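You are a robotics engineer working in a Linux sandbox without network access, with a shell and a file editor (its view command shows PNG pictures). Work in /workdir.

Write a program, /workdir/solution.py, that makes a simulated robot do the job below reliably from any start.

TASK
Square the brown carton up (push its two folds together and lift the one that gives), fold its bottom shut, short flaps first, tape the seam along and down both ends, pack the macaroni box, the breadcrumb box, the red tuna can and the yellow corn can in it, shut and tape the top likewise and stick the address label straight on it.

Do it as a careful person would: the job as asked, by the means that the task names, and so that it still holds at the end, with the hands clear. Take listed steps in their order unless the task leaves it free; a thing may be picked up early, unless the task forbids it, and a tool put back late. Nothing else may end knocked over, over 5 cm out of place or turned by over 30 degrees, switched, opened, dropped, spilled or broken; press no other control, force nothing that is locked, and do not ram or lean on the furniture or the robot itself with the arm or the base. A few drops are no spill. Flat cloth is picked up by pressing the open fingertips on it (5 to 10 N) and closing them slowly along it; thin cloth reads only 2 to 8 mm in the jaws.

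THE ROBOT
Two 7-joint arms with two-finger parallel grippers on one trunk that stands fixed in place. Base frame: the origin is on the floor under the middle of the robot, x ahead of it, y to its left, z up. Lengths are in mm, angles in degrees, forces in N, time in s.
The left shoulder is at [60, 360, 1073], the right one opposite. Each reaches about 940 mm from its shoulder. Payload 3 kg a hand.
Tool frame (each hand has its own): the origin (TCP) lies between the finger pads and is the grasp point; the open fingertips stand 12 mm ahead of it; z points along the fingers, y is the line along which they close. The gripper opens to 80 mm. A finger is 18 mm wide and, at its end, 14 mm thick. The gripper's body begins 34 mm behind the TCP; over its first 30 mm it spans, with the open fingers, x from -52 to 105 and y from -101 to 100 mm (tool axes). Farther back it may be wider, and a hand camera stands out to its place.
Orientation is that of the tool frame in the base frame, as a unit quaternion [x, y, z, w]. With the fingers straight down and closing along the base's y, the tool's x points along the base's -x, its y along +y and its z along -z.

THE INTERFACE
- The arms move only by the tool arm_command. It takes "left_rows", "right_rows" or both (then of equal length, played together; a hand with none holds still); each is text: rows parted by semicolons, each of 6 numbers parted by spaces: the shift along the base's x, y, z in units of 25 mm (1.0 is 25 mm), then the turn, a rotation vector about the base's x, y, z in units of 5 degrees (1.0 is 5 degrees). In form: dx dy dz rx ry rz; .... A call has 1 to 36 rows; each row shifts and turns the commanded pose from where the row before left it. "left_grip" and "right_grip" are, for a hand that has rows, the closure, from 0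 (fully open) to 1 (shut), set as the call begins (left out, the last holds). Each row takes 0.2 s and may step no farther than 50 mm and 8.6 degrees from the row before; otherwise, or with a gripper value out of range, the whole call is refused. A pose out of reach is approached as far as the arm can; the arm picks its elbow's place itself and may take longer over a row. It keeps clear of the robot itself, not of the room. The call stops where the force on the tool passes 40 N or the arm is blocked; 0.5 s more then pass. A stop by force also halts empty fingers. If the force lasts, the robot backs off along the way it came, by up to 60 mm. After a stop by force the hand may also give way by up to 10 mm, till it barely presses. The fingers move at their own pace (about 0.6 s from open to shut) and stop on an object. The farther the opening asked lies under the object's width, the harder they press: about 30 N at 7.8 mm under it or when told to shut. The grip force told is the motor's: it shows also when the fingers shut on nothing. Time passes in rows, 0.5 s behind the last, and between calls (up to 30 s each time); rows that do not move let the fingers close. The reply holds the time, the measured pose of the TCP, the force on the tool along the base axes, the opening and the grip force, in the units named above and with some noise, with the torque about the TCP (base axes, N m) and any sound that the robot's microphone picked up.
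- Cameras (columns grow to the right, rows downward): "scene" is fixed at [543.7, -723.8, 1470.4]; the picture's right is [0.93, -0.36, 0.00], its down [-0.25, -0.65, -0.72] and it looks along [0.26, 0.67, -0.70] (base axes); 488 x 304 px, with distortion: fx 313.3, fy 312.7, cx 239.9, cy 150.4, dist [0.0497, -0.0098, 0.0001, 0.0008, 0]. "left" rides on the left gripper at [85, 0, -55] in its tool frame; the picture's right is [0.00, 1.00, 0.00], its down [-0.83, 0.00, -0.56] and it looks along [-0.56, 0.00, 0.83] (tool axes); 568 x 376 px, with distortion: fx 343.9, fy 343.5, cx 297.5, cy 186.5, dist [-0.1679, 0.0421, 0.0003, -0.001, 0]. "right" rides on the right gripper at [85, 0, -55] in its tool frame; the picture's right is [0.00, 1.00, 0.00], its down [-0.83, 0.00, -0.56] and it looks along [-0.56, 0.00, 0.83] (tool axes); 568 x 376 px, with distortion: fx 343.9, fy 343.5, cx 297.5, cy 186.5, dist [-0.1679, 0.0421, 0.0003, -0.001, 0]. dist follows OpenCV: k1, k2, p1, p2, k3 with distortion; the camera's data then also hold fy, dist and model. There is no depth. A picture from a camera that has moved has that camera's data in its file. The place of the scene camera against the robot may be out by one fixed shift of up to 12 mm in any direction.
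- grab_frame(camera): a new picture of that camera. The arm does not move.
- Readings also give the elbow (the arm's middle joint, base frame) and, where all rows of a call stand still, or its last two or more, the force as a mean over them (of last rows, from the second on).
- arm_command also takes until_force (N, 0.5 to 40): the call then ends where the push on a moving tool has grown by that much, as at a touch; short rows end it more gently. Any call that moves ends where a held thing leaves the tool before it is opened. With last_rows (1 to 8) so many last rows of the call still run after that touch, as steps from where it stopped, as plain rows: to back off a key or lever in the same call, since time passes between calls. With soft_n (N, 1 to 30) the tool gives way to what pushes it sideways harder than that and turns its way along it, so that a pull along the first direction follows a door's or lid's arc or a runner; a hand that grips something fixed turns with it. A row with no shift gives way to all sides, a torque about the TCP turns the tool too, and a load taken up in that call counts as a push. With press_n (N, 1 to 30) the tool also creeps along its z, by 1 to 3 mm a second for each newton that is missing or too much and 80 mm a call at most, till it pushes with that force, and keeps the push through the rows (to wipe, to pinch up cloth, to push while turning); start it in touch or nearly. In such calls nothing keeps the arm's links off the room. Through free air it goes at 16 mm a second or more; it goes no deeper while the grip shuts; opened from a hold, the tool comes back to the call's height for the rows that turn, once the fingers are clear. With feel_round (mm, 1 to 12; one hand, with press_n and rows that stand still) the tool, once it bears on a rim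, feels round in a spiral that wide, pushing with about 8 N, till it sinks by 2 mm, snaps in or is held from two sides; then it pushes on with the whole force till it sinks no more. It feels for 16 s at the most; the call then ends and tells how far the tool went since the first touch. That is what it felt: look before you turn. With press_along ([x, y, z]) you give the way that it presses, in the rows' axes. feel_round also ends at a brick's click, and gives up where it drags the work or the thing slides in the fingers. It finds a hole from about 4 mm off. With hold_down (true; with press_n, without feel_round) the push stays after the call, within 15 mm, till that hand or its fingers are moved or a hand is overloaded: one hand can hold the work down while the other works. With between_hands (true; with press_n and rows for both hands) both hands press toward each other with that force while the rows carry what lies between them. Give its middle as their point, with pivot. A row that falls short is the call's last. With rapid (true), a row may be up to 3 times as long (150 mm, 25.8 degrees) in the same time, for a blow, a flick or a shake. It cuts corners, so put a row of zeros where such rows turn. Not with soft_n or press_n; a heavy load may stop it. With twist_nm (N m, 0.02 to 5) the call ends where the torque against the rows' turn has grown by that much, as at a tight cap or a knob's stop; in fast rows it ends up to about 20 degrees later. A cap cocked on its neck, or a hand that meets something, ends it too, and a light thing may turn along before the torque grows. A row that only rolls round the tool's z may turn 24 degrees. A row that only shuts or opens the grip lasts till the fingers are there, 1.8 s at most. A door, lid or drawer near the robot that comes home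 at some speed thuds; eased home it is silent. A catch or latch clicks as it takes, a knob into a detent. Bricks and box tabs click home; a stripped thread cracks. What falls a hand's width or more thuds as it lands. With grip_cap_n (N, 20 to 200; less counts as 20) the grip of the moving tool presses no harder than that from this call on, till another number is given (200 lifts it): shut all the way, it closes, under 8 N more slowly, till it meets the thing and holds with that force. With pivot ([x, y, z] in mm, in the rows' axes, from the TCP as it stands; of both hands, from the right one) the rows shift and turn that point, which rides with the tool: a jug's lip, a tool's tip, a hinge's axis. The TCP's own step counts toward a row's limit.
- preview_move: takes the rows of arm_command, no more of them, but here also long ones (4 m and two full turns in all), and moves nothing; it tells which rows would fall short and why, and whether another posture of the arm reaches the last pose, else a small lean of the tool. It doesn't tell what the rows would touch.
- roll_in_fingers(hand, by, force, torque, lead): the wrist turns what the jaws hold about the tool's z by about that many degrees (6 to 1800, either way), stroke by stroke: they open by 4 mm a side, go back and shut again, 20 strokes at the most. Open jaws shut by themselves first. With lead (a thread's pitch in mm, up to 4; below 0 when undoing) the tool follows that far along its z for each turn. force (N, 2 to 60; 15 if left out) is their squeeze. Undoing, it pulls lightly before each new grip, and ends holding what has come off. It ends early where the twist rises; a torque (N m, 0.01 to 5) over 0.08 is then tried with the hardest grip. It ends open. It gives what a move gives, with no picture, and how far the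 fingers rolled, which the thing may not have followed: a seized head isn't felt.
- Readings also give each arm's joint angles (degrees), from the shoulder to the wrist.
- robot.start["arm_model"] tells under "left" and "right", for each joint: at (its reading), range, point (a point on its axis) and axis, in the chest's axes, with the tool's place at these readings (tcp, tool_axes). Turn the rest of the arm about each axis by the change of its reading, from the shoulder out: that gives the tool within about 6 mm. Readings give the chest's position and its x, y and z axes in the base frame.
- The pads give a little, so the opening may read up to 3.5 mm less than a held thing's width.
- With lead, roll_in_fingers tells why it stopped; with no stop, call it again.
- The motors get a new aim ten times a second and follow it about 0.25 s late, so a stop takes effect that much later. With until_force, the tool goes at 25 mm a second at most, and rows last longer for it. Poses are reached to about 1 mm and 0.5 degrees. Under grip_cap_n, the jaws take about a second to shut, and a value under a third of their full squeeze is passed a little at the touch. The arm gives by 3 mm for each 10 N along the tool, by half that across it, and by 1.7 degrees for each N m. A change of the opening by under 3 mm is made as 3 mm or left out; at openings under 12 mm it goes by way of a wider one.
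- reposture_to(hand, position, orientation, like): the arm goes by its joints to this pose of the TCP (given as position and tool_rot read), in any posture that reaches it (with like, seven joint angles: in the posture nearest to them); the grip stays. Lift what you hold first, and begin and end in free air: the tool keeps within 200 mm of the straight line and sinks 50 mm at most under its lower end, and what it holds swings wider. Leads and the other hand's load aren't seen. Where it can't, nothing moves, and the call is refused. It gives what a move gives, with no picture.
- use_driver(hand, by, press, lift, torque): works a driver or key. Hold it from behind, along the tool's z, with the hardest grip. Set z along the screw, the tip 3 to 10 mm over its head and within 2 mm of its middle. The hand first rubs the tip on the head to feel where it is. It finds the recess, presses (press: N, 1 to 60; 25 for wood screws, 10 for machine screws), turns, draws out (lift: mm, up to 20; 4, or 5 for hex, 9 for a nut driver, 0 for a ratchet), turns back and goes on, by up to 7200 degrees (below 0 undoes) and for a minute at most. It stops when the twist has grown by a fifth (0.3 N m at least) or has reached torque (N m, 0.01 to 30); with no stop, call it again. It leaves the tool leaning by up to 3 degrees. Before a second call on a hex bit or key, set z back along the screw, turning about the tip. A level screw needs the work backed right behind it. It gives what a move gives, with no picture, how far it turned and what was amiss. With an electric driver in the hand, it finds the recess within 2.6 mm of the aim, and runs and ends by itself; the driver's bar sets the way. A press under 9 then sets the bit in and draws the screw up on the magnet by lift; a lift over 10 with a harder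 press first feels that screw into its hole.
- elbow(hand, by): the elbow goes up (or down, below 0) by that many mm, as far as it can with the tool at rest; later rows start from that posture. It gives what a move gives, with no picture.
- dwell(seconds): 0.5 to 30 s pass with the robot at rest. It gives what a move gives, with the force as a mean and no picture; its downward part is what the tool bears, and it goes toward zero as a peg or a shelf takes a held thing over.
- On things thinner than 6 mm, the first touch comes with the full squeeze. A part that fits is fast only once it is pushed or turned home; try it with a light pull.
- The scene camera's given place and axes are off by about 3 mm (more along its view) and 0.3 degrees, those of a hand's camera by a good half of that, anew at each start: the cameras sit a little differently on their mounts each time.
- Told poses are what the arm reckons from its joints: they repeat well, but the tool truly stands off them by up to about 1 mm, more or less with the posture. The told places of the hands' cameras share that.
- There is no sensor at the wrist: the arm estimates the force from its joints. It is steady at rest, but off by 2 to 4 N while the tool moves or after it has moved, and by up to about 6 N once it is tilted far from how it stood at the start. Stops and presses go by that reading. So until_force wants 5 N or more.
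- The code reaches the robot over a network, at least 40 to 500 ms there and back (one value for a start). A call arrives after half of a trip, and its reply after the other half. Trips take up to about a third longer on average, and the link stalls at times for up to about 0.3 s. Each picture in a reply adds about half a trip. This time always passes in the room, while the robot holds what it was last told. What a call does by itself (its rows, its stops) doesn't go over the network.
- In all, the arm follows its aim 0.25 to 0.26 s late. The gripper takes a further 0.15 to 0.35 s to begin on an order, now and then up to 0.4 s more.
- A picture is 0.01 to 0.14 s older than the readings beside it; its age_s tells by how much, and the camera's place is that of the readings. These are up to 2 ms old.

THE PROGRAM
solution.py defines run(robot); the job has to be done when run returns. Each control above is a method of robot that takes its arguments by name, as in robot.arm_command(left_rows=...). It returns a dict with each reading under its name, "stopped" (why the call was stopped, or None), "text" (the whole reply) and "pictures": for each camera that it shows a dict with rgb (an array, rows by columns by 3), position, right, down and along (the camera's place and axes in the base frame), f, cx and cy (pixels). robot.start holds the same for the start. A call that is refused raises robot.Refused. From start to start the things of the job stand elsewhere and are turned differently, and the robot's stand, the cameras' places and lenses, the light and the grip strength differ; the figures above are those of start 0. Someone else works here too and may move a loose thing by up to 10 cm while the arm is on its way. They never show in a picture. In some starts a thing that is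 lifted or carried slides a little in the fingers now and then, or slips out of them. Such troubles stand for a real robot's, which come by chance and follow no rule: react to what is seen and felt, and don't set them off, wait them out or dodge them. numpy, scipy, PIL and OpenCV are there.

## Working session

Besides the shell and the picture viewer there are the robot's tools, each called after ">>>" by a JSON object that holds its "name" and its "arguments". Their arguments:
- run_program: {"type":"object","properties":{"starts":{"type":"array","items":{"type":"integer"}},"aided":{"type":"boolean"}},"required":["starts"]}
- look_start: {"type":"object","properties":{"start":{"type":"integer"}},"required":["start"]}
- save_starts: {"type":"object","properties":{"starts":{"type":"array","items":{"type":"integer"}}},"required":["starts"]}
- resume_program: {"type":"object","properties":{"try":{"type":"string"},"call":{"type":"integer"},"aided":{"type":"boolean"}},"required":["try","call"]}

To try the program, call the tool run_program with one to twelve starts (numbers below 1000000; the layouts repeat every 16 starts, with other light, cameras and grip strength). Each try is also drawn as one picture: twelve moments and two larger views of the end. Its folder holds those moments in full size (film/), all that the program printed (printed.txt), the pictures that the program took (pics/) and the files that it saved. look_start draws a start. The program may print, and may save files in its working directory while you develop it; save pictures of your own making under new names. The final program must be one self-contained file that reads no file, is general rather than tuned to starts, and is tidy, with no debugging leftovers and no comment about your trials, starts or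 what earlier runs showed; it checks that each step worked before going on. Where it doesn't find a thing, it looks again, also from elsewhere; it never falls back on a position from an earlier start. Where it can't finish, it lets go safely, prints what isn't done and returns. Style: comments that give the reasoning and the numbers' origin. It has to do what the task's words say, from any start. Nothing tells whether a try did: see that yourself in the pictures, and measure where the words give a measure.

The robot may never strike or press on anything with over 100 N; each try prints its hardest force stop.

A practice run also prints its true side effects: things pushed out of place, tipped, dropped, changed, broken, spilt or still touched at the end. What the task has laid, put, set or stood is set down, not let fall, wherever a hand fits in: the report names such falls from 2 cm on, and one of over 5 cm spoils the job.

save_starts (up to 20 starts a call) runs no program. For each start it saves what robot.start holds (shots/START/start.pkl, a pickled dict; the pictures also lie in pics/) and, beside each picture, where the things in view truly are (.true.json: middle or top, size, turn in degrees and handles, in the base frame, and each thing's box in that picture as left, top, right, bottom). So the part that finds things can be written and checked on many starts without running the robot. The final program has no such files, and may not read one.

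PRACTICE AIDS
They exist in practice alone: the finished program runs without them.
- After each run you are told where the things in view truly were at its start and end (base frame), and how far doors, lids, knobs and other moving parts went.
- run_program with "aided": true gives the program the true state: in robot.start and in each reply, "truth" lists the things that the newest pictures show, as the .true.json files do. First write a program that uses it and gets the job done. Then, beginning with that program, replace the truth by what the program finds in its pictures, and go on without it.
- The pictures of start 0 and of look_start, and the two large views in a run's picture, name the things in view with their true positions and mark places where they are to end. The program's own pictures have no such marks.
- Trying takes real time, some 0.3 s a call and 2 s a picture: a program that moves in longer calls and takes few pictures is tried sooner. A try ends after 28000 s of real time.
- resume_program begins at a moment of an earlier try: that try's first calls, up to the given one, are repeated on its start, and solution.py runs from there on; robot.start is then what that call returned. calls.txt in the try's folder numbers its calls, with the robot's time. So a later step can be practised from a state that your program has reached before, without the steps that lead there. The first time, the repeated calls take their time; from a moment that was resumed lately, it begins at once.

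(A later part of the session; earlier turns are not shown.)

```bash
cd /workdir && echo 8; W=125 dev/s 048_start8 | grep -E "slide_goo|SEE goods maca|SEE flat|pick" | tail -22; echo 9;  W=150 dev/s 048_start9 | grep -E "slide_goo|SEE goods maca|pick" | tail -26 | head -18; grep -E "TRUTH" runs/048_start9/log.txt | grep -o "macaroni box \[[^;]*" | uniq
```

```text
8
#19 t40 l pick:973 e0.7/0 896 139 811 F -1 -4 -0 g71 
#20 t43 l pick:974 e0.7/0 913 129 782 F -2 -2 1 g71 
#21 t45 l pick:974 e0.8/0 913 130 782 F -2 -2 1 g54 
#22 t47 l pick:976 e0.9/0 874 152 855 F -3 -1 -1 g54 
SEE flat [ 699 -123 750. ] y-4 q0.95/1.00/547 
SEE goods maca [912 -90 750. ] y-6 q0.99/1.00/70 ERR [-0 -2 0. ] -0.4
SEE flat [ 698 -125 750. ] y-4 q0.97/1.00/370 
SEE flat [670 -76 750. ] y-0 q0.98/1.00/522 
SEE goods maca [913. -90 750. ] y-6 q1.00/1.00/70 ERR [-0. -2 0. ] -0.3
#41 t89 r pick:973 e0.9/0 865 -187 811 F 0 0 1 g66 
#42 t92 r pick:974 e0.8/0 879 -182 779 F -0 2 0 g66 
#43 t94 r pick:974 e0.8/0 879 -181 780 F -0 1 1 g49 
#44 t96 r pick:976 e0.8/0 848 -192 859 F 0 1 -0 g49 
SEE flat [670 -76 750. ] y-0 q0.94/1.00/522 ERR [ 0 -0 0. ] 0.4
SEE goods maca [912 -90 750. ] y-5 q0.97/1.00/72 ERR [-0 -2 0. ] 0.2
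SEE goods maca [912 -86 750. ] y-6 q1.00/1.00/121 ERR [-0 1 0. ] -0.1
#55 t127 r slide_goo:1056 e0.8/0 900 -82 817 F 1 0 1 g0 
#56 t130 r slide_goo:1058 e0.7/0 852 -99 799 F 0 1 2 g0 
#57 t132 r slide_goo:1062 e0.9/0 804 -113 874 F 0 0 0 g0 
#58 t135 r slide_goo:1063 e0.8/0 804 -114 874 F 0 1 0 g79 
SEE goods maca [928 -20 750. ] y-6 q1.00/1.00/87 ERR [-0 1 0. ] 0.7
SEE goods maca [928 -23 750. ] y-6 q1.00/1.00/73 ERR [-0 -1 0. ] 0.4
9
SEE goods maca [ 915 -172 750. ] y95 q0.92/1.00/59 ERR [ 0 -1 0. ] 0.6
SEE goods maca [ 915 -172 750. ] y94 q1.00/1.00/61 ERR [ 0 -1 0. ] -0.1
#59 t83 r pick:973 e0.9/0 890 -354 814 F -0 0 0 g65 
#60 t85 r pick:974 e0.9/0 897 -355 779 F 0 1 0 g65 
#61 t87 r pick:974 e0.7/0 898 -355 779 F 0 0 0 g49 
#62 t89 r pick:976 e1.0/0 879 -353 865 F 0 1 -1 g49 
SEE goods maca [ 916 -172 750. ] y95 q0.97/1.00/61 ERR [ 1 -1 0. ] 0.2
SEE goods maca [ 912 -170 750. ] y94 q1.00/1.00/129 ERR [-2 0 0. ] -1.0
#72 t112 r slide_goo:1056 e0.9/0 921 -169 816 F 1 1 -0 g0 
#73 t116 r slide_goo:1058 e0.8/0 861 -187 798 F 1 2 0 g0 
#74 t118 r slide_goo:1062 e1.3/0 813 -198 873 F 0 1 -0 g0 
#75 t119 r slide_goo:1063 e0.9/0 813 -198 874 F 1 1 0 g80 
SEE goods maca NOT did not see the macaroni box
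SEE goods maca [ 879 -181. 750. ] y101 q0.86/0.92/74 ERR [ 7 1. -7. ] 0.3
SEE goods maca NOT did not see the macaroni box
SEE goods maca [ 880 -180 750. ] y101 q0.88/0.92/73 ERR [ 8 1 -7. ] -0.0
SEE goods maca NOT did not see the macaroni box
SEE goods maca [ 879 -181. 750. ] y100 q0.89/0.92/73 ERR [ 7 1. -7. ] -0.1
macaroni box [915, -171, 770] y-85 t0
macaroni box [872, -182, 777] y-79 t90
```

```bash
cd /workdir && wc -l src/*.py && sed -n 1,300p src/j_job.py
```

```text
  319 src/a_base.py
   79 src/b_model.py
  217 src/c_sight.py
  154 src/d_find.py
  868 src/j_job.py
   12 src/z_main.py
 1649 total
# How the goods are held for packing: the hand, its lean, the fingertips' depth under the top and distance
# from the middle, and how much the hand swerves to the left as it leaves.
HOLDS = {MACARONI: (R, 33, 12, 15, 0), BREADCRUMBS: (R, 33, 11, 22, 0), TUNA: (L, 28, 12, 0, 0.5), CORN: (L, 10, 12, 0, 0.5)}
# How the tape gun is held: how far ahead of the handle's middle, and the hand's lean.
GUN_GRIP, GUN_LEAN = 56, -18


def from_side(frame, hand, x, out, up, pitch, edge=-1, yaw=0):
    """The hand comes from its own side, camera on top, with the fingers pitch degrees under the level.
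    out is counted from the frame toward that side."""
    return frame.tip((x, SIDE[hand] * out, up), yaw - 90 * SIDE[hand], 90 - pitch, edge=edge)


def away(pose, by, aside):
    """On the way back from a grasp: along the fingers, and a share of that to the left."""
    return shifted(backed(pose, by), aside * by * Y)


class Job:
    """The steps of the job, and what is known of the table."""

    def __init__(self, robot):
        self.hands, self.eyes = Hands(robot), Eyes()
        self.things = {}            # Blocks by name: the goods, and what else a hand has to keep off
        self.set_out = {}           # where goods have been set down to wait
        self.near_edge = self.left_edge = None
        self.flat = None            # the middle of the flat carton
        self.fold = None            # where its left fold is to lie for squaring
        self.work = None            # where the carton is worked on from then on: the middle of its foot
        self.carton = None          # the squared carton: the middle of its rim, x along the seam
        self.gun = self.label = None

    def steps(self):
        return [('make room for the carton', self.make_room),
                ('square the carton up', self.square_up),
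                ('stand it bottom up', self.upend),
                ('fold the short bottom flaps', self.crease_short_flaps),
                ('turn its seam toward the robot', self.swing_round),
                ('shut the bottom', self.shut_bottom),
                ('tape the bottom', self.tape),
                ('stand it upright', self.stand_upright),
                ('open its top wide', self.open_top),
                ('pack the macaroni box', self.pack_macaroni),
                ('pack the breadcrumb box', self.pack_breadcrumbs),
                ('pack the tuna can', self.pack_tuna),
                ('pack the corn can', self.pack_corn),
                ('shut the top', self.shut_top),
                ('tape the top', self.tape),
                ('stick the label on', self.stick_label)]

    # Looking

    def look(self, hand):
        return self.eyes.view(self.hands.call('grab_frame', camera=hand)['pictures'][hand], hand, self.hands)

    def view(self, hand, target, along, tilt, distance):
        """The pose from which the hand's camera looks at the target, along an azimuth and tilted from
        straight down, or more if the arm needs that. The camera is set at 34 degrees to the fingers."""
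        for tilt in range(tilt, tilt + 25, 6):
            rot = leaning(along + 180, 34 - tilt)
            pose = target - distance * (heading(along) * sind(tilt) - Z * cosd(tilt)) - rot @ CAMERA, rot
            if self.hands.reaches(hand, pose):
                break
        return pose

    def safe_height(self):
        """Over the goods, the gun and the feeder, and over the carton's flaps once it stands."""
        return (self.carton.origin[2] if self.carton else TABLE) + 150

    def from_above(self, see, *known, which=(L, R)):
        """What see makes of pictures from high over the table, taken from more places until it is sure."""
        views = []
        places = [{L: (500, 90), R: (590, -380)}, {L: (620, 0), R: (500, -520)}, {L: (560, 280), R: (650, -430)}]
        for place in places:
            self.hands.travel({h: (vec(*place[h], 1130), leaning(180)) for h in which}, self.safe_height(),
                              gaps={h: 80 for h in which})
            views += [self.look(h) for h in which]
            try:
                return see(views, *known)
            except NotSeen:
                if place is places[-1]:
                    raise

    def close_in(self, hand, see, known, hover):
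        """Take the hand to hover(place) and look from there, since someone may have moved the thing while
        the hand was on its way. Gives the thing's place."""
        for _ in range(4):
            self.hands.travel({hand: hover(known)}, self.safe_height(), gaps={hand: 80})
            try:
                seen = see([self.look(hand)], known)
                if np.linalg.norm(seen.origin - known.origin) < 12:
                    return seen
                known = seen
            except NotSeen:
                known = self.from_above(see, known, which=[hand])
        raise Trouble('what the hand went for would not stay in its place')

    def take_stock(self, views):
        """Find all that lies on the table beside the flat carton."""
        if not self.work:
            self.near_edge, self.left_edge = see_table(views)
        self.set_flat(see_flat(views, self.flat))
        for name in SIZES:
            hidden = name == BREADCRUMBS and self.things[MACARONI].origin[2] > TABLE + 10
            if not hidden:
                self.things[name] = see_goods(views, name, self.things.get(name))
        self.gun, self.label = see_gun(views, self.gun), see_label(views, self.label)
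        self.things['gun'] = Block(self.gun.moved(93, -15, -29), (310, 60, 58))
        self.things['tape roll'] = Block(self.gun.moved(126, 26, -29), (110, 110, 58), cylinder=True)
        self.things['feeder'] = Block(self.label.moved(72, 0, -75), (145, 120, 76))

    def set_flat(self, flat):
        self.flat = flat
        self.things['flat'] = Block(flat, (2 * FLAP + WALL, LENGTH + WIDTH, 12))

    def look_at_carton(self, which=(L, R), along=45):
        target = self.carton.point(10, 0, -45)
        self.hands.travel({h: self.view(h, target, -along * SIDE[h], 40, 460) for h in which},
                          self.carton.origin[2] + 170, gaps={h: 80 for h in which})
        for hand in which:
            self.hands.unwind(hand)
        return [self.look(h) for h in which]

    def check_carton(self, long_flaps, short_flaps, which=(L, R), sides=(45, 30, 60)):
        """Measure where the carton stands, and make sure that its flaps stand at about these angles."""
        for along in sides:
            views = self.look_at_carton(which, along)
            try:
                self.carton = see_carton(views, self.carton, long_flaps, short_flaps)
                return views
            except NotSeen:
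                if along == sides[-1]:
                    raise

    def park(self, hand):
        middle = self.work.origin[1] if self.work else -100
        return vec(520, middle + 340 * SIDE[hand], 1100), leaning(180)

    def travel_alone(self, hand, pose, gap=80):
        """One hand goes to work while the other gets out of its way."""
        other = L if hand == R else R
        self.hands.travel({hand: pose, other: self.park(other)}, self.safe_height(), gaps={hand: gap})

    def let_go(self):
        """Put back what a hand still holds, and take both hands up out of the way."""
        hands = self.hands
        hands.settle((L, R))
        for hand in (R, L):
            with suppress(Trouble, hands.robot.Refused):
                if hand in hands.holds:
                    width, pose = hands.holds[hand]
                    hands.put(hand, pose, self.safe_height(), width + 14)
            with suppress(Trouble, hands.robot.Refused):
                hands.grip(hand, max(hands.gap(hand), 20))
                hands.meets(hand, backed(hands.aim[hand], 30))
            with suppress(Trouble, hands.robot.Refused):
                hands.travel({hand: self.park(hand)}, self.safe_height())

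    # Moving the goods

    def clearance(self, points, but, also=()):
        return min(thing.distance(points) for thing in [*also, *(t for name, t in self.things.items() if name not in but)])

    def fits(self, hand, pose, gap, but, aside=0, also=()):
        """Whether the hand gets down to this pose and away again, with a few mm to spare."""
        for p in (pose, away(pose, 30, aside), away(pose, 90, aside), shifted(away(pose, 90, aside), 50 * Z)):
            points = hand_points(p, gap)
            if points[:, 2].min() < TABLE + 2 or self.clearance(points, but, also) < 3:
                return False
        return all(self.hands.reaches(hand, shifted(p, 3 * unit(pose[0] - SHOULDER[hand])))
                   for p in (pose, away(pose, 90, aside)))

    def still_there(self, hand, name):
        """Take a close look, since someone may have moved the thing while the hand was on its way."""
        thing = self.things[name]
        with suppress(NotSeen):
            seen = see_goods([self.look(hand)], name, thing)
            if np.linalg.norm(seen.origin - thing.origin) < 8 and abs(seen.turned_from(thing)) < 8:
                self.things[name] = seen
                return True
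        self.things[name] = self.from_above(see_goods, name, thing)
        return False

    def pick(self, hand, name, choose, aside=0):
        """Take a thing, or tell that there is no way to. choose() gives the grasp for where it lies now, as
        Block.grasp takes it."""
        hands = self.hands
        for _ in range(6):
            thing, grasp = self.things[name], choose()
            if not grasp:
                return False
            self.travel_alone(hand, away(thing.grasp(*grasp), 90, aside))
            if not self.still_there(hand, name):
                continue
            pose = self.things[name].grasp(grasp[0] + self.things[name].turned_from(thing), *grasp[1:])
            hands.move(hand, away(pose, 35, aside), gap=thing.size[1] + 16)
            if hands.take_hold(hand, pose, thing.size[1]):
                with suppress(Slipped):
                    hands.move(hand, shifted(pose, 8 * Z), shifted(away(pose, 80, aside), 8 * Z), step=20)
                    return True
            hands.move(hand, hands.aim[hand], away(pose, 90, aside), gap=thing.size[1] + 16)
        raise Trouble('could not take hold of the ' + name)

    def shift_goods(self, hand, name, spots):
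        """Move a thing to the first of these places that the hand can take it to."""
        hands, gap, depth = self.hands, SIZES[name][1] + 16, SIZES[name][2] / 2 - 1
        plan = []

        def grasps(thing, leans=(0, 12, 24, 35)):
            # Leaning and rolling add to the reach, but rolled pads lie askew on the thing.
            cameras = (90, 105, 75, 120, 60, 150, 30, 180, 0, -30, 210) if thing.cylinder else (thing.yaw, thing.yaw + 180)
            rolls = (0,) if thing.cylinder else (0, -5, 5, -10, 10, -15, 15)
            return sorted(product(cameras, leans, rolls, [depth]), key=lambda g: g[1] + 8 * abs(g[2]))

        def gets_down(pose):
            return self.fits(hand, pose, gap, [name]) and all(
                self.clearance(hand_points(shifted(pose, up * Z), gap), [name]) > 3 for up in (40, 80, 120))

        def choose():
            thing = self.things[name]
            for grasp in grasps(thing):
                if self.fits(hand, thing.grasp(*grasp), gap, [name]):
                    for goal in map(thing.at, spots):
                        for same in grasps(goal, [grasp[1]]):
                            if same[2] == grasp[2] and gets_down(goal.grasp(*same)):
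                                plan[:] = goal, goal.grasp(*same)
                                return grasp

        self.set_out.pop(name, None)
        for _ in range(5):
            if not self.pick(hand, name, choose):
                self.slide_goods(hand, name, spots)
            else:
                try:
                    hands.put(hand, plan[1], self.safe_height(), gap - 2)
                    self.things[name] = self.set_out[name] = plan[0]
                    hands.move(hand, backed(hands.aim[hand], 70), step=25)
                except Slipped:
                    self.things[name] = self.from_above(see_goods, name)
            if self.waits(name):
                return
        raise Trouble('found no way to move the ' + name)

    def waits(self, name):
        return name in self.set_out and np.linalg.norm(self.things[name].origin - self.set_out[name].origin) < 8

    def slide_goods(self, to_hand, name, spots):
        """Slide a thing that can't be gripped, with the fingertips on its top: it holds to them better than
        to the table. A can goes straight to one of the spots if it can; else the thing goes toward a shoulder
        and into the open. Leaning by 45 degrees, the hand reaches farthest. A box is touched beyond its
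        middle if possible, so that it doesn't tip over its near edge."""
        hands, thing = self.hands, self.things[name]

        def on_top(beyond, hand, along, swerve, lean, by=0, up=0):
            reach = Frame(thing.point(along, 0, 0) + by, azimuth(thing.origin - SHOULDER[hand]) + swerve)
            return reach.tip((beyond, 0, thing.size[2] + up), 0, lean, edge=-1)

        def room(by):
            outline = thing.outline() + by
            return min(self.clearance(outline, [name]), outline[:, 0].min() - self.near_edge + 8,
                       self.left_edge - outline[:, 1].max() + 8)

        moves = [heading(a) * length for a in range(0, 360, 15) for length in (20, 35, 50, 65)]
        moves.sort(key=lambda by: np.linalg.norm(thing.origin + by - SHOULDER[to_hand]) - min(room(by), 25))
        straight = [spot.origin - thing.origin for spot in spots if thing.distance(spot.origin[None]) < 80]
        moves = [by for by in (straight if thing.cylinder else []) + moves if min(room(0.6 * by), room(by)) > 8]
        beyond, along = ([0], [0]) if thing.cylinder else ((10, 4, -2), (0, -20, 20))
        touches = product(beyond, (to_hand, L if to_hand == R else R), along, (0, -20, 20, -40, 40, -60), (45, 35, 20, 8))
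        ways = ((touch, by) for touch in touches if self.fits(touch[1], on_top(*touch), 0, [name])
                for by in moves[:20] if self.fits(touch[1], on_top(*touch, by), 0, [name]))
        touch, by = next(ways, (None, None))
        if touch is None:
            raise Trouble('the %s is out of reach' % name)
        hand = touch[1]
        self.travel_alone(hand, backed(on_top(*touch), 90))
        if self.still_there(hand, name):
            goal, thing = thing.at(Frame(thing.origin + by, thing.yaw)), self.things[name]
            by = goal.origin - thing.origin
            hands.move(hand, on_top(*touch, 0, 12), gap=0)
            # Aimed 6 mm too low, the arm presses with about 10 N.
            hands.move(hand, on_top(*touch, 0, -6), on_top(*touch, by, -6), step=6)
            self.things[name] = goal
            if thing.cylinder and any(np.allclose(spot.origin, goal.origin) for spot in spots):
                self.set_out[name] = goal
            hands.move(hand, on_top(*touch, by, 20), backed(on_top(*touch, by, 20), 70), step=25)
            hands.grip(hand, 80)
            self.still_there(hand, name)

    def make_room(self):
        """Bring the flat carton to where both hands reach all round it, and the goods to where they can
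        still be taken once the carton stands in front of them. A fresh look decides each move."""
        self.from_above(self.take_stock)
        if not self.work:
            self.choose_places()
        # Behind the right end of the flat carton there is room for one box only, so they are stacked.
        stack = [self.work.moved(160, y, 0, 90) for y in (-145, -155, -165)]
        for _ in range(14):
            can = self.can_to_move()
            beside = [self.things[name] for name in BOXES if self.things[name].origin[0] < stack[0].origin[0] - 10]
            left = min([self.fold.origin[1]] + [box.outline()[:, 1].min() - 10 for box in beside if box.origin[1] > self.flat.origin[1]])
```

```bash
cd /workdir && sed -n 300,600p src/j_job.py
```

```text
            left = min([self.fold.origin[1]] + [box.outline()[:, 1].min() - 10 for box in beside if box.origin[1] > self.flat.origin[1]])
            goal = Frame((self.work.origin[0], left - 185, TABLE))
            lower, upper = (self.things[name] for name in BOXES)
            if can:
                self.shift_goods(L, *can)
            elif np.linalg.norm(self.flat.origin - goal.origin) > 6 or abs(self.flat.yaw) > 2.5:
                self.slide_flat(goal)
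            elif np.linalg.norm(lower.origin - stack[1].origin) > 20:
                self.shift_goods(R, BREADCRUMBS, stack)
            elif upper.origin[2] < TABLE + 10:
                self.shift_goods(R, MACARONI, [lower.moved(0, 0, lower.size[2])])
            else:
                return
            self.from_above(self.take_stock)
        raise Trouble('the things would not stay in their places')

    def choose_places(self):
        """The carton stays as far right as it lies, away from the feeder, with its flaps ending just over the
        table's edge, where a hand can get low."""
        x, roll = self.near_edge + 120, self.things['tape roll'].outline()[:, 1].max()
        fold = max(self.flat.origin[1] + 185, -160)         # the left hand reaches no farther
        # At first the right hand needs 45 mm between the flat carton, 370 mm wide, and the tape roll.
        self.fold = Frame((x, max(fold, roll + 415), TABLE))
        # Later the left hand has to reach down into the carton, and the cans need table beside it.
        self.work = Frame((x, max(max(fold, roll + 370) - LENGTH / 2, min(-175, self.left_edge - 230)), TABLE))

    def can_to_move(self):
        """A can that has to move, and places for it. One that has no good place yet may wait for its turn,
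        unless it is in the way; then the other one has to give up its place."""
        cans = sorted(CANS, key=lambda name: -self.things[name].origin[1])
        strays = [name for name in cans if not (self.waits(name) or self.stands_well(name, self.things[name], 0))]
        urgent = any(self.in_the_way(self.things[name], 0) for name in strays)
        for name in strays + [name for name in cans if urgent and name not in strays]:
            spots = self.good_spots(name)
            if spots:
                return name, spots
        if urgent:
            raise Trouble('there is no room for the cans')

    def in_the_way(self, can, spare):
        """Of the wall that swings over the left fold in squaring, or of the hand that pushes there."""
        x, y, _ = can.origin - self.work.origin
        return (x < 170 and y < LENGTH / 2 + 80 + spare or
                can.distance(hand_points(self.fold.tip((-8, 0, 1), 90, -1.5, edge=-1), 48)) < 4 + spare / 2)

    def stands_well(self, name, thing, spare):
        """Whether a thing can stay where it is until it is taken for packing."""
        if not self.carton and self.in_the_way(thing, spare):
            return False
        rim = self.carton or self.work.moved(0, 0, UPRIGHT_RIM - TABLE)
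        return bool(self.packing_grasp(name, thing, rim, 6 + spare))

    def good_spots(self, name):
        """Free places for a thing to wait in, the best first: beside the carton, on the side of its hand.
        Only the tuna can is low enough to stand under the left hand's camera, so it leaves the table's front
        to the corn."""
        thing, side = self.things[name], SIDE[HOLDS[name][0]]
        best = vec(self.near_edge + (38 if name == CORN else 128), self.work.origin[1] + side * 240, TABLE)
        ys = np.arange(self.left_edge - 32, self.work.origin[1] - 300, -10)
        grid = [Frame((x, y, TABLE), 90) for x in self.near_edge + np.arange(38, 300, 15) for y in ys
                if side * (y - self.work.origin[1]) > 150]
        grid.sort(key=lambda spot: np.linalg.norm((spot.origin - best) * (1, 2, 0)))
        free = (spot for spot in grid if self.clearance(thing.at(spot).outline(), [name, 'flat']) > 30)
        return list(islice((spot for spot in free if self.stands_well(name, thing.at(spot), 6)), 8))

    def slide_flat(self, goal):
        """Slide and turn the flat carton by two fingertips on its middle."""
        hands, flat = self.hands, self.flat
        self.travel_alone(R, self.view(R, flat.point(25, 0, 0), 0, 25, 370))
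        flat = see_flat([self.look(R)], flat)
        hands.travel({R: flat.tip((0, 0, 30), 180)}, TABLE + 100)
        if hands.meets(R, flat.tip((0, 0, 0), 180), force=6):
            press = hands.aim[R][0][2] - 12 - TABLE - 5
            pulled = Frame((goal.origin[0], flat.origin[1], TABLE))
            hands.move(R, *(f.tip((0, 0, press), 180) for f in (flat, pulled, goal)), step=15, swing=3)
            self.set_flat(goal)
        hands.shift(R, 30 * Z)

    # Setting the carton up

    def square_up(self):
        """Push the folds together and lift the right one, which gives; then bend the carton well past
        square, since the creases spring back by a third."""
        for _ in range(3):
            if self.lift_fold():
                break
            self.make_room()
        else:
            raise Trouble('the fold would not rise')
        del self.things['flat']
        for seconds in (10, 20, 30):
            self.bend_past_square(seconds)
            self.carton = self.fold.moved(2, -111, WIDTH + 2 * CARD)
            with suppress(NotSeen):
                self.carton = see_tube(self.look_at_carton(), self.carton)
                if abs(self.carton.shear) < 6:
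                    return
                self.fold = self.carton.moved(-2, 111 + WIDTH / 2 * sind(self.carton.shear), -WIDTH - 2 * CARD)
        raise Trouble('it would not stay square')

    def on_right_fold(self, angle, push=0, lower=0):
        """The right fold swings round the far end of the lower long wall. The fingers touch it this much
        above their tips; past square, the tips lie on the short wall, as far from the fold."""
        radius = WIDTH - lower * (angle > 90)
        out, up = -radius * cosd(angle), radius * sind(angle) - lower * (angle <= 90)
        return self.fold.tip((0, out - LENGTH + push, 3.8 + up), 90, edge=1)

    def lift_fold(self):
        """Open the flat carton to 60 degrees between both hands, and tell whether it came along."""
        hands, right = self.hands, self.on_right_fold
        self.fold = self.flat.moved(0, 185, 0)

        def left(push, up=0):
            return self.fold.tip((-8, -push, 1.1 + up), 90, -1.5, edge=-1)

        hands.travel({L: left(-7, 60), R: right(2, -7, -60)}, TABLE + 150, gaps={L: 48, R: 48})
        hands.follow({L: [left(-7, 4)], R: [right(2, -7, -4)]})
        # 14 mm too far on each side, the arms press with 25 N, enough for the fingertips to lift by.
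        hands.follow({L: [left(-7), left(14)], R: [right(2, -7), right(2, 14)]}, step=4)
        angles = [*range(4, 25, 2), *range(27, 61, 3)]
        pushes = np.interp(angles, [8, 25, 40], [14, 3, 0])
        hands.follow({L: [left(push) for push in pushes], R: [right(*a) for a in zip(angles, pushes)]}, step=10)
        # Its springing back holds the right hand 5 mm off its aim.
        if np.linalg.norm(hands.pose(R)[0] - hands.aim[R][0]) < 2.8:
            hands.follow({h: [shifted(hands.aim[h], 50 * Z)] for h in (L, R)})
            return False
        # The right hand now passes over the tape roll, so the carton can go back toward it.
        self.fold = self.fold.moved(0, min(0, self.work.origin[1] + LENGTH / 2 - self.fold.origin[1]), 0)
        hands.follow({L: [left(0)], R: [right(60)]}, step=6)
        hands.wait(3)
        hands.move(R, *(right(angle, -7) for angle in range(54, 10, -6)))
        return True

    def bend_past_square(self, seconds):
        """The carton stays ajar by about 20 degrees. The left fingers go in from the table's edge and hold
        the lowest flap down, while the right ones push the short wall on until it stops, at 135 degrees."""
        hands, right = self.hands, self.on_right_fold

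        def pin(x, up):
            return self.fold.tip((x, -WIDTH, up), 180, -60, edge=1)

        hands.travel({L: pin(-156, 7.5), R: right(14, -8, 10)}, self.safe_height(), gaps={L: 60, R: 48})
        hands.move(L, pin(-112, 6.5), step=10)
        hands.move(L, pin(-112, -2.5), step=3)
        hands.move(R, *(right(angle, 0, 15) for angle in range(18, 139, 6)), step=20)
        hands.wait(seconds)
        hands.move(R, *(right(angle, -5, 15) for angle in range(132, 55, -8)))
        hands.move(L, pin(-112, 6.5), pin(-165, 7.5), step=20)

    def quarter_turn(self, start, half, grip, roll, goal):
        """Clamp the carton between the fingertips of both hands and tip it forward by 90 degrees.

        start and goal lie under its middle, half is half its size, grip is (x, z) from its middle and
        roll is the hands' turn at the start, chosen so that they stay over the things on the table.
        """
        hands = self.hands

        def poses(angle, out, lift=0):
            share = angle / 90
            foot = Frame(start.origin + share * (goal.origin - start.origin), start.yaw * (1 - share))
            middle = foot.point(0, 0, lift + half[0] * sind(angle) + half[2] * cosd(angle))
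            both = {}
            for h in (L, R):
                rot = foot.rot @ turn(Y, angle + roll) @ leaning(-90 * SIDE[h], 65)
                touch = middle + foot.rot @ turn(Y, angle) @ vec(grip[0], SIDE[h] * (half[1] + out), grip[1])
                both[h] = touch - 12 * rot[:, 2] - 9 * rot[:, 0], rot
            return both

        def follow(*stages, **options):
            hands.follow({h: [poses(*stage)[h] for stage in stages] for h in (L, R)}, **options)

        hands.travel(poses(0, 16), TABLE + 260, gaps={L: 36, R: 36})
        # Aimed 4 mm into the carton, each hand presses with about 6 N; it weighs 1 N.
        follow((0, -4), step=5)
        follow(*((angle, -4, 15) for angle in range(0, 91, 6)), step=20)
        follow((90, -4), step=5)
        follow((90, 14), (90, 14, 45), (90, 40, 70), step=15)
        hands.travel({h: (hands.aim[h][0], leaning(-90 * SIDE[h], 65)) for h in (L, R)}, TABLE + 120)

    def upend(self):
        goal = self.work.moved(-18, 0, 0)
        self.quarter_turn(self.carton.moved(0, 0, -WIDTH - 2 * CARD),
                          (FLAP + WALL / 2 + 1, LENGTH / 2 + CARD, WIDTH / 2 + CARD), (-24, 42), -40, goal)
        self.carton = goal.moved(0, 0, UPENDED_RIM - TABLE, -90)

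    def crease_short_flaps(self):
        """Fold both short flaps in at once, so that the light carton isn't pushed away, and hold them
        past shut until the creases have set. The hands' bodies stay outside the upright long flaps."""
        self.check_carton(0, 0)
        hands, hinges = self.hands, self.carton.moved(0, 0, -CARD, 90)

        def poses(inward, up, pitch):
            return {h: from_side(hinges, h, 0, LENGTH / 2 - inward, up, pitch) for h in (L, R)}

        def follow(*stages, **options):
            hands.follow({h: [poses(*stage)[h] for stage in stages] for h in (L, R)}, **options)

        hands.travel(poses(-40, 45, 22), TABLE + 300, gaps={L: 50, R: 50})
        follow((-15, 45, 22))
        follow((-4, 45, 22), (12, 44, 22), (24, 38, 22), (26, 20, 25), (24, 4, 28), (21, -9, 32), (19, -12, 35),
               (17, -17, 40), step=6)
        hands.wait(20)
        follow((20, 30, 30), (-30, 50, 30), step=15)

    def drag_carton(self, goal, long_flaps, short_flaps):
        """Slide and turn the standing carton by its right long flap, until it is seen at the goal."""
        hands = self.hands

        def pinch(frame):
            out, up = on_flap(angle, 41, 2)
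            return frame.tip((0, -WIDTH / 2 - out, up), 180, 0, angle)

        for _ in range(4):
            self.check_carton(long_flaps, short_flaps)
            start = self.carton
            if abs(start.yaw - goal.yaw) < 5 and np.linalg.norm(start.origin - goal.origin) < 15:
                return
            angle = start.right_flap if long_flaps else 0
            self.travel_alone(R, backed(pinch(start), 60), gap=30)
            hands.move(R, pinch(start))
            if hands.grip(R, 0) > 1:
                way = map(Frame, np.linspace(start.origin, goal.origin, 16), np.linspace(start.yaw, goal.yaw, 16))
                hands.move(R, *map(pinch, way))
                self.carton = goal
            hands.grip(R, 30)
            hands.move(R, backed(hands.aim[R], 60))
        raise Trouble('the carton did not follow the hand')

    def swing_round(self):
        """The hands can then come at both long flaps from the sides, and the gun can run along the seam
        toward the robot."""
        self.drag_carton(self.work.moved(0, 0, UPENDED_RIM - TABLE), 0, 77)

    def spread_long_flaps(self, angle):
        """Bend both long flaps outward, out of the hands' way; a good half of the angle stays."""
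        hands = self.hands

        def poses(out, up):
            return {h: self.carton.tip((0, SIDE[h] * (WIDTH / 2 + out), up), 90 * SIDE[h], -8, edge=1) for h in (L, R)}

        def follow(*stages, **options):
            hands.follow({h: [poses(*stage)[h] for stage in stages] for h in (L, R)}, **options)

        hands.travel(poses(70, 130), self.carton.origin[2] + 140, gaps={L: 50, R: 50})
        follow((-10, 100), (-10, 58))
        follow(*(on_flap(-a, 58, 0) for a in np.linspace(5, angle, 8)), step=8)
        hands.wait(3)
        follow(*(on_flap(-a, 58, -6) for a in (60, 40, 20)), (30, 120))

    def shut_bottom(self):
        self.spread_long_flaps(65)
        self.check_carton(-33, 77)
        self.shut_long_flaps(-42)

    def on_long_flap(self, hand, angle, off=CARD):
        """On the outer face of the hand's own long flap, the left hand nearer the robot. The fingertips don't
        slide on card, so they follow the flap's arc; the hand steepens as it sinks, and then bears with its
        lower edge."""
        pitch = np.interp(angle, [45, 85], [15, 36])
        edge = 1 if angle < pitch else -1
        out, up = on_flap(angle, 61 + 9 * edge, off)
        return from_side(self.carton, hand, -45 if hand == L else 70, WIDTH / 2 + out, up, pitch, edge)

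    def shut_long_flaps(self, spread):
        """Fold the long flaps over the short ones. The left hand is left holding both down."""
        hands, carton, push = self.hands, self.carton, self.on_long_flap
        # The open right fingers keep both short flaps down until the left long flap is over them.
        hands.travel({L: from_side(carton, L, -45, 175, 60, 15), R: from_side(carton, R, 0, 3, 130, 55)},
                     self.safe_height(), gaps={L: 80, R: 80})
        hands.follow({L: [push(L, spread, 15)], R: [from_side(carton, R, 0, 3, 55, 55)]})
        hands.move(R, from_side(carton, R, 0, 3, -13, 55), step=10)
        hands.move(L, *(push(L, angle) for angle in range(spread + 2, 53, 5)), step=8)
        hands.move(R, from_side(carton, R, 0, 12, 40, 55), from_side(carton, R, 0, 22, 120, 55), step=20)
        hands.move(L, *(push(L, angle) for angle in range(55, 101, 5)), step=8)
        hands.move(R, from_side(carton, R, 70, 170, 130, 30), push(R, spread, 15), gap=0)
        hands.move(R, *(push(R, angle) for angle in [*range(spread + 2, 95, 5), 95]), step=10)
        hands.move(L, *(push(L, angle) for angle in range(90, 44, -9)), push(L, 45, 25), step=15)
        self.hold_shut()

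    def shut_again(self):
        """Creased long flaps spring back to about 50 degrees when they are let go untaped."""
        hands, push = self.hands, self.on_long_flap
        hands.travel({L: push(L, 45, 25), R: push(R, 40, 15)}, self.safe_height(), gaps={L: 80, R: 0})
        hands.move(R, *(push(R, angle) for angle in range(40, 96, 5)), step=10)
        self.hold_shut()

    def across_seam(self, angle, up=0):
        """The left hand at the near end, one finger on each long flap once its own has come down to 90."""
        out, high = on_flap(angle, 55)
        return from_side(self.carton, L, -70, WIDTH / 2 + out - 20, high + up, 40, yaw=40)

    def hold_shut(self):
        """The left hand takes over from the right one. Aimed 12 mm too low, it presses with about 18 N and
        so holds the carton still."""
        hands, carton, hold = self.hands, self.carton, self.across_seam
        hands.move(L, hold(45, 30), gap=62)
        hands.move(L, *(hold(angle) for angle in range(45, 91, 5)), hold(90, -12), step=8)
        hands.move(R, from_side(carton, R, 70, 26, 30, 36), from_side(carton, R, 70, 120, 80, 30), step=20)

    # Taping
```

```bash
cd /workdir && sed -n 600,900p src/j_job.py; cat src/z_main.py
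```

```text
    def tape(self):
        """Tape the seam that the left hand holds shut, and again if the strip doesn't show all along."""
        hands = self.hands
        for _ in range(3):
            # Seen square-on, the two ends show best where they are.
            self.check_carton(90, 90, [R], sides=(90, 75, 45))
            self.take_gun()
            with suppress(Slipped):
                with suppress(Stopped):
                    self.run_gun()
                hands.put(R, hands.holds[R][1], self.safe_height(), 60)
                hands.shift(R, 150 * Z)
            hands.move(L, shifted(hands.aim[L], 85 * Z), from_side(self.carton, L, -10, 130, 85, 22), step=20)
            with suppress(NotSeen):
                views = self.check_carton(90, 90)
                self.travel_alone(R, self.carton.tip((LENGTH / 2 + 55, 0, 45), 0, 20))
                views.append(self.look(R))
                hands.travel({R: self.view(R, self.carton.point(-LENGTH / 2, 0, -20), 0, 55, 250)}, self.safe_height())
                if shows_tape(views + [self.look(R)], self.carton):
                    return
            self.shut_again()
        raise Trouble('the tape would not go on')

    def take_gun(self):
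        """Grip the handle near the heavy roll. A weak grip would let the gun droop until the handle's end
        meets the camera, so the hand leans that far from the start."""
        hands = self.hands

        def on_handle(gun, up, lean=GUN_LEAN):
            return gun.point(GUN_GRIP, 0, up), leaning(gun.yaw + 180, lean)

        for _ in range(4):
            self.gun = self.close_in(R, see_gun, self.gun, lambda gun: on_handle(gun, 100, 0))
            hands.move(R, on_handle(self.gun, 40), gap=60)
            with suppress(Slipped):
                if hands.take_hold(R, on_handle(self.gun, 0), 22):
                    return hands.move(R, on_handle(self.gun, 150), step=25)
            hands.grip(R, 60)
        raise Trouble('could not take hold of the tape gun')

    def run_gun(self):
        """Run the gun's roller (12 mm in radius) up the far end, along the seam and down the near end. The
        strip breaks off half way down a wall, 52 mm from the rim, so it begins and ends just short of that."""
        hands, carton = self.hands, self.carton

        def roller(x, up, tilt, twist=0):
            """The handle is tilted up from the level toward the robot; the hand is twisted on by itself.
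            The roller is 236 mm ahead of the handle's middle and 34 mm to its side."""
            gun = carton.rot @ turn(Y, tilt - 90) @ leaning(90, 90)
            return (carton.point(x, 0, up) - gun @ vec(GUN_GRIP - 236, -34, 0),
                    gun @ turn(Z, twist) @ turn(Y, GUN_LEAN))

        def roll(*stages, **options):
            hands.move(R, *(roller(*stage) for stage in stages), **options)

        hands.travel({R: roller(160, 45, 80)}, self.safe_height())
        roll((140, -42, 86), step=30)
        # The tape needs 3.5 N to stick, at which the handle pries weak jaws open. They bear more the farther
        # they are pried, so the hand keeps twisting all the way up the wall.
        hands.heard = ''
        roll((125, -42, 86), (118, -42, 86), (118, -42, 86, 9), step=5, swing=3)
        roll((118, 3, 86, 12), (116, 16, 86, 6), (102, 15, 86), (90, 12, 84), (70, 12, 80), step=6, swing=3)
        if 'rip' not in hands.heard:
            return roll((75, 40, 80), (160, 60, 80))
        # The tape now holds the far end, and the left hand makes way for the gun.
        hands.move(L, from_side(carton, L, -70, 0, 30, 40, yaw=40), from_side(carton, L, -50, 60, 30, 22),
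                   from_side(carton, L, -10, 55, 20, 22), gap=80)
        hands.move(L, from_side(carton, L, -10, 55, -8, 22), step=6)
        roll((-20, 11, 70), (-104, 10, 45), step=12)
        # Round the near corner the roller keeps its distance, or it would stay on top. Then the handle is
        # laid nearly level, so that the wall pushes along it and pries less.
        roll(*((-111 - 21 * sind(a), 1 + 10 * cosd(a), 45 - a / 10) for a in (20, 45, 70, 90)),
             (-131, -7, 35), (-119, -11, 28), (-119, -15, 10), (-119, -45, 10), step=6, swing=4)
        # Drawn away, the tape tears off. The handle rises again, or the wrist would come too near the shoulder.
        roll((-135, -45, 35), (-160, -45, 55), (-205, -35, 65), (-205, 100, 70), step=20)

    def stand_upright(self):
        half = vec(LENGTH / 2 + CARD, WIDTH / 2 + CARD, (UPENDED_RIM + CARD - TABLE) / 2)
        between = self.work.moved(-25, 0, 0)
        self.quarter_turn(self.carton.moved(0, 0, TABLE - UPENDED_RIM), half, (-30, 60), -55, between)
        self.quarter_turn(between, half[::-1], (-3, 42), -90, self.work)
        self.carton = self.work.moved(0, 0, UPRIGHT_RIM - TABLE)

    # Packing

    def open_top(self):
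        self.check_carton(0, 0)
        self.spread_long_flaps(85)

    def place_open_carton(self, goal):
        """Bring the open carton to the goal, unless it is seen there already."""
        self.drag_carton(goal, -45, 0)
        self.things.update(open_carton(self.carton))

    def packing_grasp(self, name, thing, rim, spare=0):
        """A grasp that holds the thing the way that it has to be held inside the carton, or None."""
        hand, lean, depth, along, aside = HOLDS[name]
        cameras = range(0, 360, 15) if thing.cylinder else (thing.yaw, thing.yaw + 180)
        carton = open_carton(rim).values()
        for roll in (0,) if spare else (0, -4, 4, -8, 8):
            for camera in sorted(cameras, key=lambda camera: abs(wrapped(camera + 90 * SIDE[hand]))):
                grasp = camera, lean, roll, depth, along
                if self.fits(hand, thing.grasp(*grasp), thing.size[1] + 16 + spare, [name, 'flat'], aside, carton):
                    return grasp

    def take(self, name):
        """Take a thing for packing. Where it can't be held that way it is moved to a better place first,
        and if it has got close to the carton, the carton makes way for that."""
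        hand, aside = HOLDS[name][0], HOLDS[name][-1]
        for _ in range(3):
            if self.pick(hand, name, lambda: self.packing_grasp(name, self.things[name], self.carton), aside):
                return
            home, spots = self.carton, self.good_spots(name)
            if 0 < SIDE[hand] * (self.things[name].origin[1] - home.origin[1]) < 200:
                aside_places = (home.moved(0, -SIDE[hand] * by, 0) for by in (120, 90, 60, 30))
                self.place_open_carton(next((place for place in aside_places if self.clearance(
                    open_carton(place)['carton'].outline(), open_carton(place)) > 10), home))
            self.shift_goods(hand, name, spots)
            self.place_open_carton(home)
        raise Trouble('found no way to take the ' + name)

    def pack(self, name, y, lay, colour, height, least):
        """Take a thing, bring it in at this y and lay it down. It counts as packed when at least so many
        square mm of its colour show inside, at the height of its top."""
        hands, (hand, lean) = self.hands, HOLDS[name][:2]

        def at(x, up, roll=0):
            """By the fingertips' x and height in the carton, and their roll toward its far end."""
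            return self.carton.tip((x, y, up), -90 * SIDE[hand], lean, SIDE[hand] * roll)

        for _ in range(3):
            self.place_open_carton(self.carton)
            self.take(name)
            with suppress(Slipped):
                # The hand's body is only 18 mm shorter than the carton, so it goes in rolled, one end after
                # the other, each well clear of its flap's edge.
                hands.travel({hand: at(14, 125, 12)}, self.safe_height())
                hands.move(hand, at(14, 70, 12), step=20)
                if hands.meets(hand, at(14, 45, 12), at(3, 35, 12), at(3, 5, 12), at(0, -10, 0)):
                    hands.move(hand, at(14, 125, 12), step=15)
                    self.let_go()
                    continue
                lay(at)
            up = hands.aim[hand][0][2] - at(0, 0)[0][2]
            if up < 125:
                hands.move(hand, at(0, max(up, -10)), at(0, 130), step=15)
            self.travel_alone(hand, self.view(hand, self.carton.point(0, 0, -60), 90 * SIDE[hand], 0, 300))
            if area_inside(self.look(hand), self.carton, colour, height) > least:
                del self.things[name]
                return
            self.things[name] = self.from_above(see_goods, name)
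        raise Trouble('the %s did not get into the carton' % name)

    def pack_macaroni(self):
        """The hand only reaches the carton's middle, and its camera needs it to lean. Rolled, it stands
        the box on an edge farther along, so that it comes to lie on the inner flap; the opening fingers
        then push it to the far end."""
        hands = self.hands

        def lay(at):
            hands.meets(R, at(12, -40, 12), at(23, -56, 22), force=12)
            hands.grip(R, 80)
            hands.move(R, at(20, -45, 18), at(0, -40, 0), step=8)
            hands.move(R, at(-10, -48, -8), gap=0, step=4)
            hands.meets(R, at(-10, -66, -8), at(0, -68, 0), force=12)
            hands.grip(R, 80)
            hands.grip(R, 60)

        self.pack(MACARONI, 30, lay, 'blue', 44, 1500)

    def pack_breadcrumbs(self):
        def lay(at):
            self.hands.meets(R, at(-3, -77), force=12)
            self.hands.grip(R, 62)

        self.pack(BREADCRUMBS, 30, lay, 'orange', 34, 800)

    def pack_can(self, name, y, least):
        """The cans go on the breadcrumb box; lower down, the hand could not set them side by side. Each
        lid shows as 2400 square mm of grey."""
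        top = SIZES[BREADCRUMBS][2] + SIZES[name][2]

        def lay(at):
            self.hands.meets(L, at(-3, top - WALL - 12), force=12)
            self.hands.grip(L, 68)

        self.pack(name, y - 5 * sind(HOLDS[name][1]), lay, 'grey', top, least)

    def pack_tuna(self):
        self.pack_can(TUNA, -27, 1200)

    def pack_corn(self):
        self.pack_can(CORN, 37, 3400)

    def shut_top(self):
        """The goods now weigh the carton down, so one hand can crease the short flaps in turn."""
        hands = self.hands
        self.check_carton(-45, 0)

        def push(end, angle, off=CARD):
            out, up = on_flap(angle, 60, off)
            roll = np.interp(angle, [0, 45], [-10, 0]) if end > 0 else 0      # adds to the reach
            return self.carton.tip((end * (LENGTH / 2 + out + 14), -5, up - CARD), 90, 35, roll, edge=-1)

        self.travel_alone(R, shifted(push(1, 0, 12), 40 * Z), gap=0)
        for end in (1, -1):
            hands.move(R, shifted(push(end, 0, 12), 40 * Z), push(end, 0, 12))
            hands.move(R, *(push(end, angle) for angle in range(0, 111, 5)), step=10)
            hands.wait(15)
            hands.move(R, *(push(end, angle, 10) for angle in range(100, 30, -12)), shifted(push(end, 30, 10), 45 * Z))
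        self.check_carton(-45, 75)
        self.shut_long_flaps(-57)

    # The label

    def stick_label(self):
        """Lay the label along the seam on the left half of the top, and measure how it lies."""
        for _ in range(3):
            self.lay_label(self.carton.moved(0, 35, CARD))
            views = self.check_carton(90, 90)
            with suppress(NotSeen):
                label = see_label(views, self.carton.moved(-LABEL[0] / 2, 35, 0))
                if np.linalg.norm(label.point(LABEL[0] / 2, 0, 0) - self.carton.origin) < 70:
                    askew = wrapped(label.yaw - self.carton.yaw, 180)
                    if abs(askew) > 5:
                        raise Trouble('it lies %.0f degrees askew' % askew)
                    return
        raise Trouble('the label did not come off its feeder')

    def lay_label(self, top):
        """Pinch the label's free end, peel it off, and lay it down with its middle on top."""
        hands = self.hands

        def pinch(frame, x, up):
            """The jaws one over the other, pointing 42 degrees down: the body then clears the table."""
            return frame.tip((x, 0, up), 90, 0, -48)

        def swung(angle, radius):
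            """Round the label's far edge, which touches first and stays put."""
            return pinch(top, LABEL[0] / 2 - radius * cosd(angle), radius * sind(angle))

        def dab(x, up):
            return from_side(top, R, x, 0, up, 38)

        hands.travel({R: self.park(R)}, self.safe_height())
        self.label = self.close_in(L, see_label, self.label,
                                   lambda label: self.view(L, label.point(50, 0, 0), label.yaw, 38, 200))
        hands.travel({L: pinch(self.label, -20, 10)}, UPRIGHT_RIM + 100, gaps={L: 40})
        hands.move(L, pinch(self.label, 15, 2), step=10)
        # The pinch tilts the stiff free end into line with the fingers, so the hand rises as they shut.
        hands.grip(L, 18)
        hands.move(L, pinch(self.label, 16, 14), step=4)
        hands.grip(L, 0)
        hands.move(L, pinch(self.label, 15, 18), pinch(self.label, -5, 42), step=6)
        hands.move(L, pinch(self.label, -85, 100), step=10)
        hands.travel({L: swung(52, 115)}, UPRIGHT_RIM + 130)
        hands.move(L, swung(52, 104), swung(40, 103.5), swung(25, 102.5), swung(11, 99), step=5)
        # The right fingertips press the far end on, so that the label stays when the left ones slide off it.
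        hands.travel({R: dab(42, 25)}, UPRIGHT_RIM + 120, gaps={R: 0})
        hands.move(R, dab(42, -5), step=6)
        hands.grip(L, 12)
        hands.move(L, backed(hands.aim[L], 30), step=3)
        hands.move(L, backed(hands.aim[L], 90))
        hands.travel({L: self.park(L)}, UPRIGHT_RIM + 120)
        for last, x in ((42, 0), (0, -40)):
            hands.move(R, dab(last, 40), dab(x, 40))
            hands.move(R, dab(x, -5), step=8)
        hands.move(R, dab(-40, 40))
def run(robot):
    job = Job(robot)
    steps = job.steps()
    for done, (name, step) in enumerate(steps):
        try:
            step()
        except (Trouble, robot.Refused) as trouble:
            job.let_go()
            print('Could not %s: %s.' % (name, trouble))
            print('Not done: %s.' % '; '.join(name for name, _ in steps[done:]))
            return
    print('The carton is packed, taped and labelled.')
```

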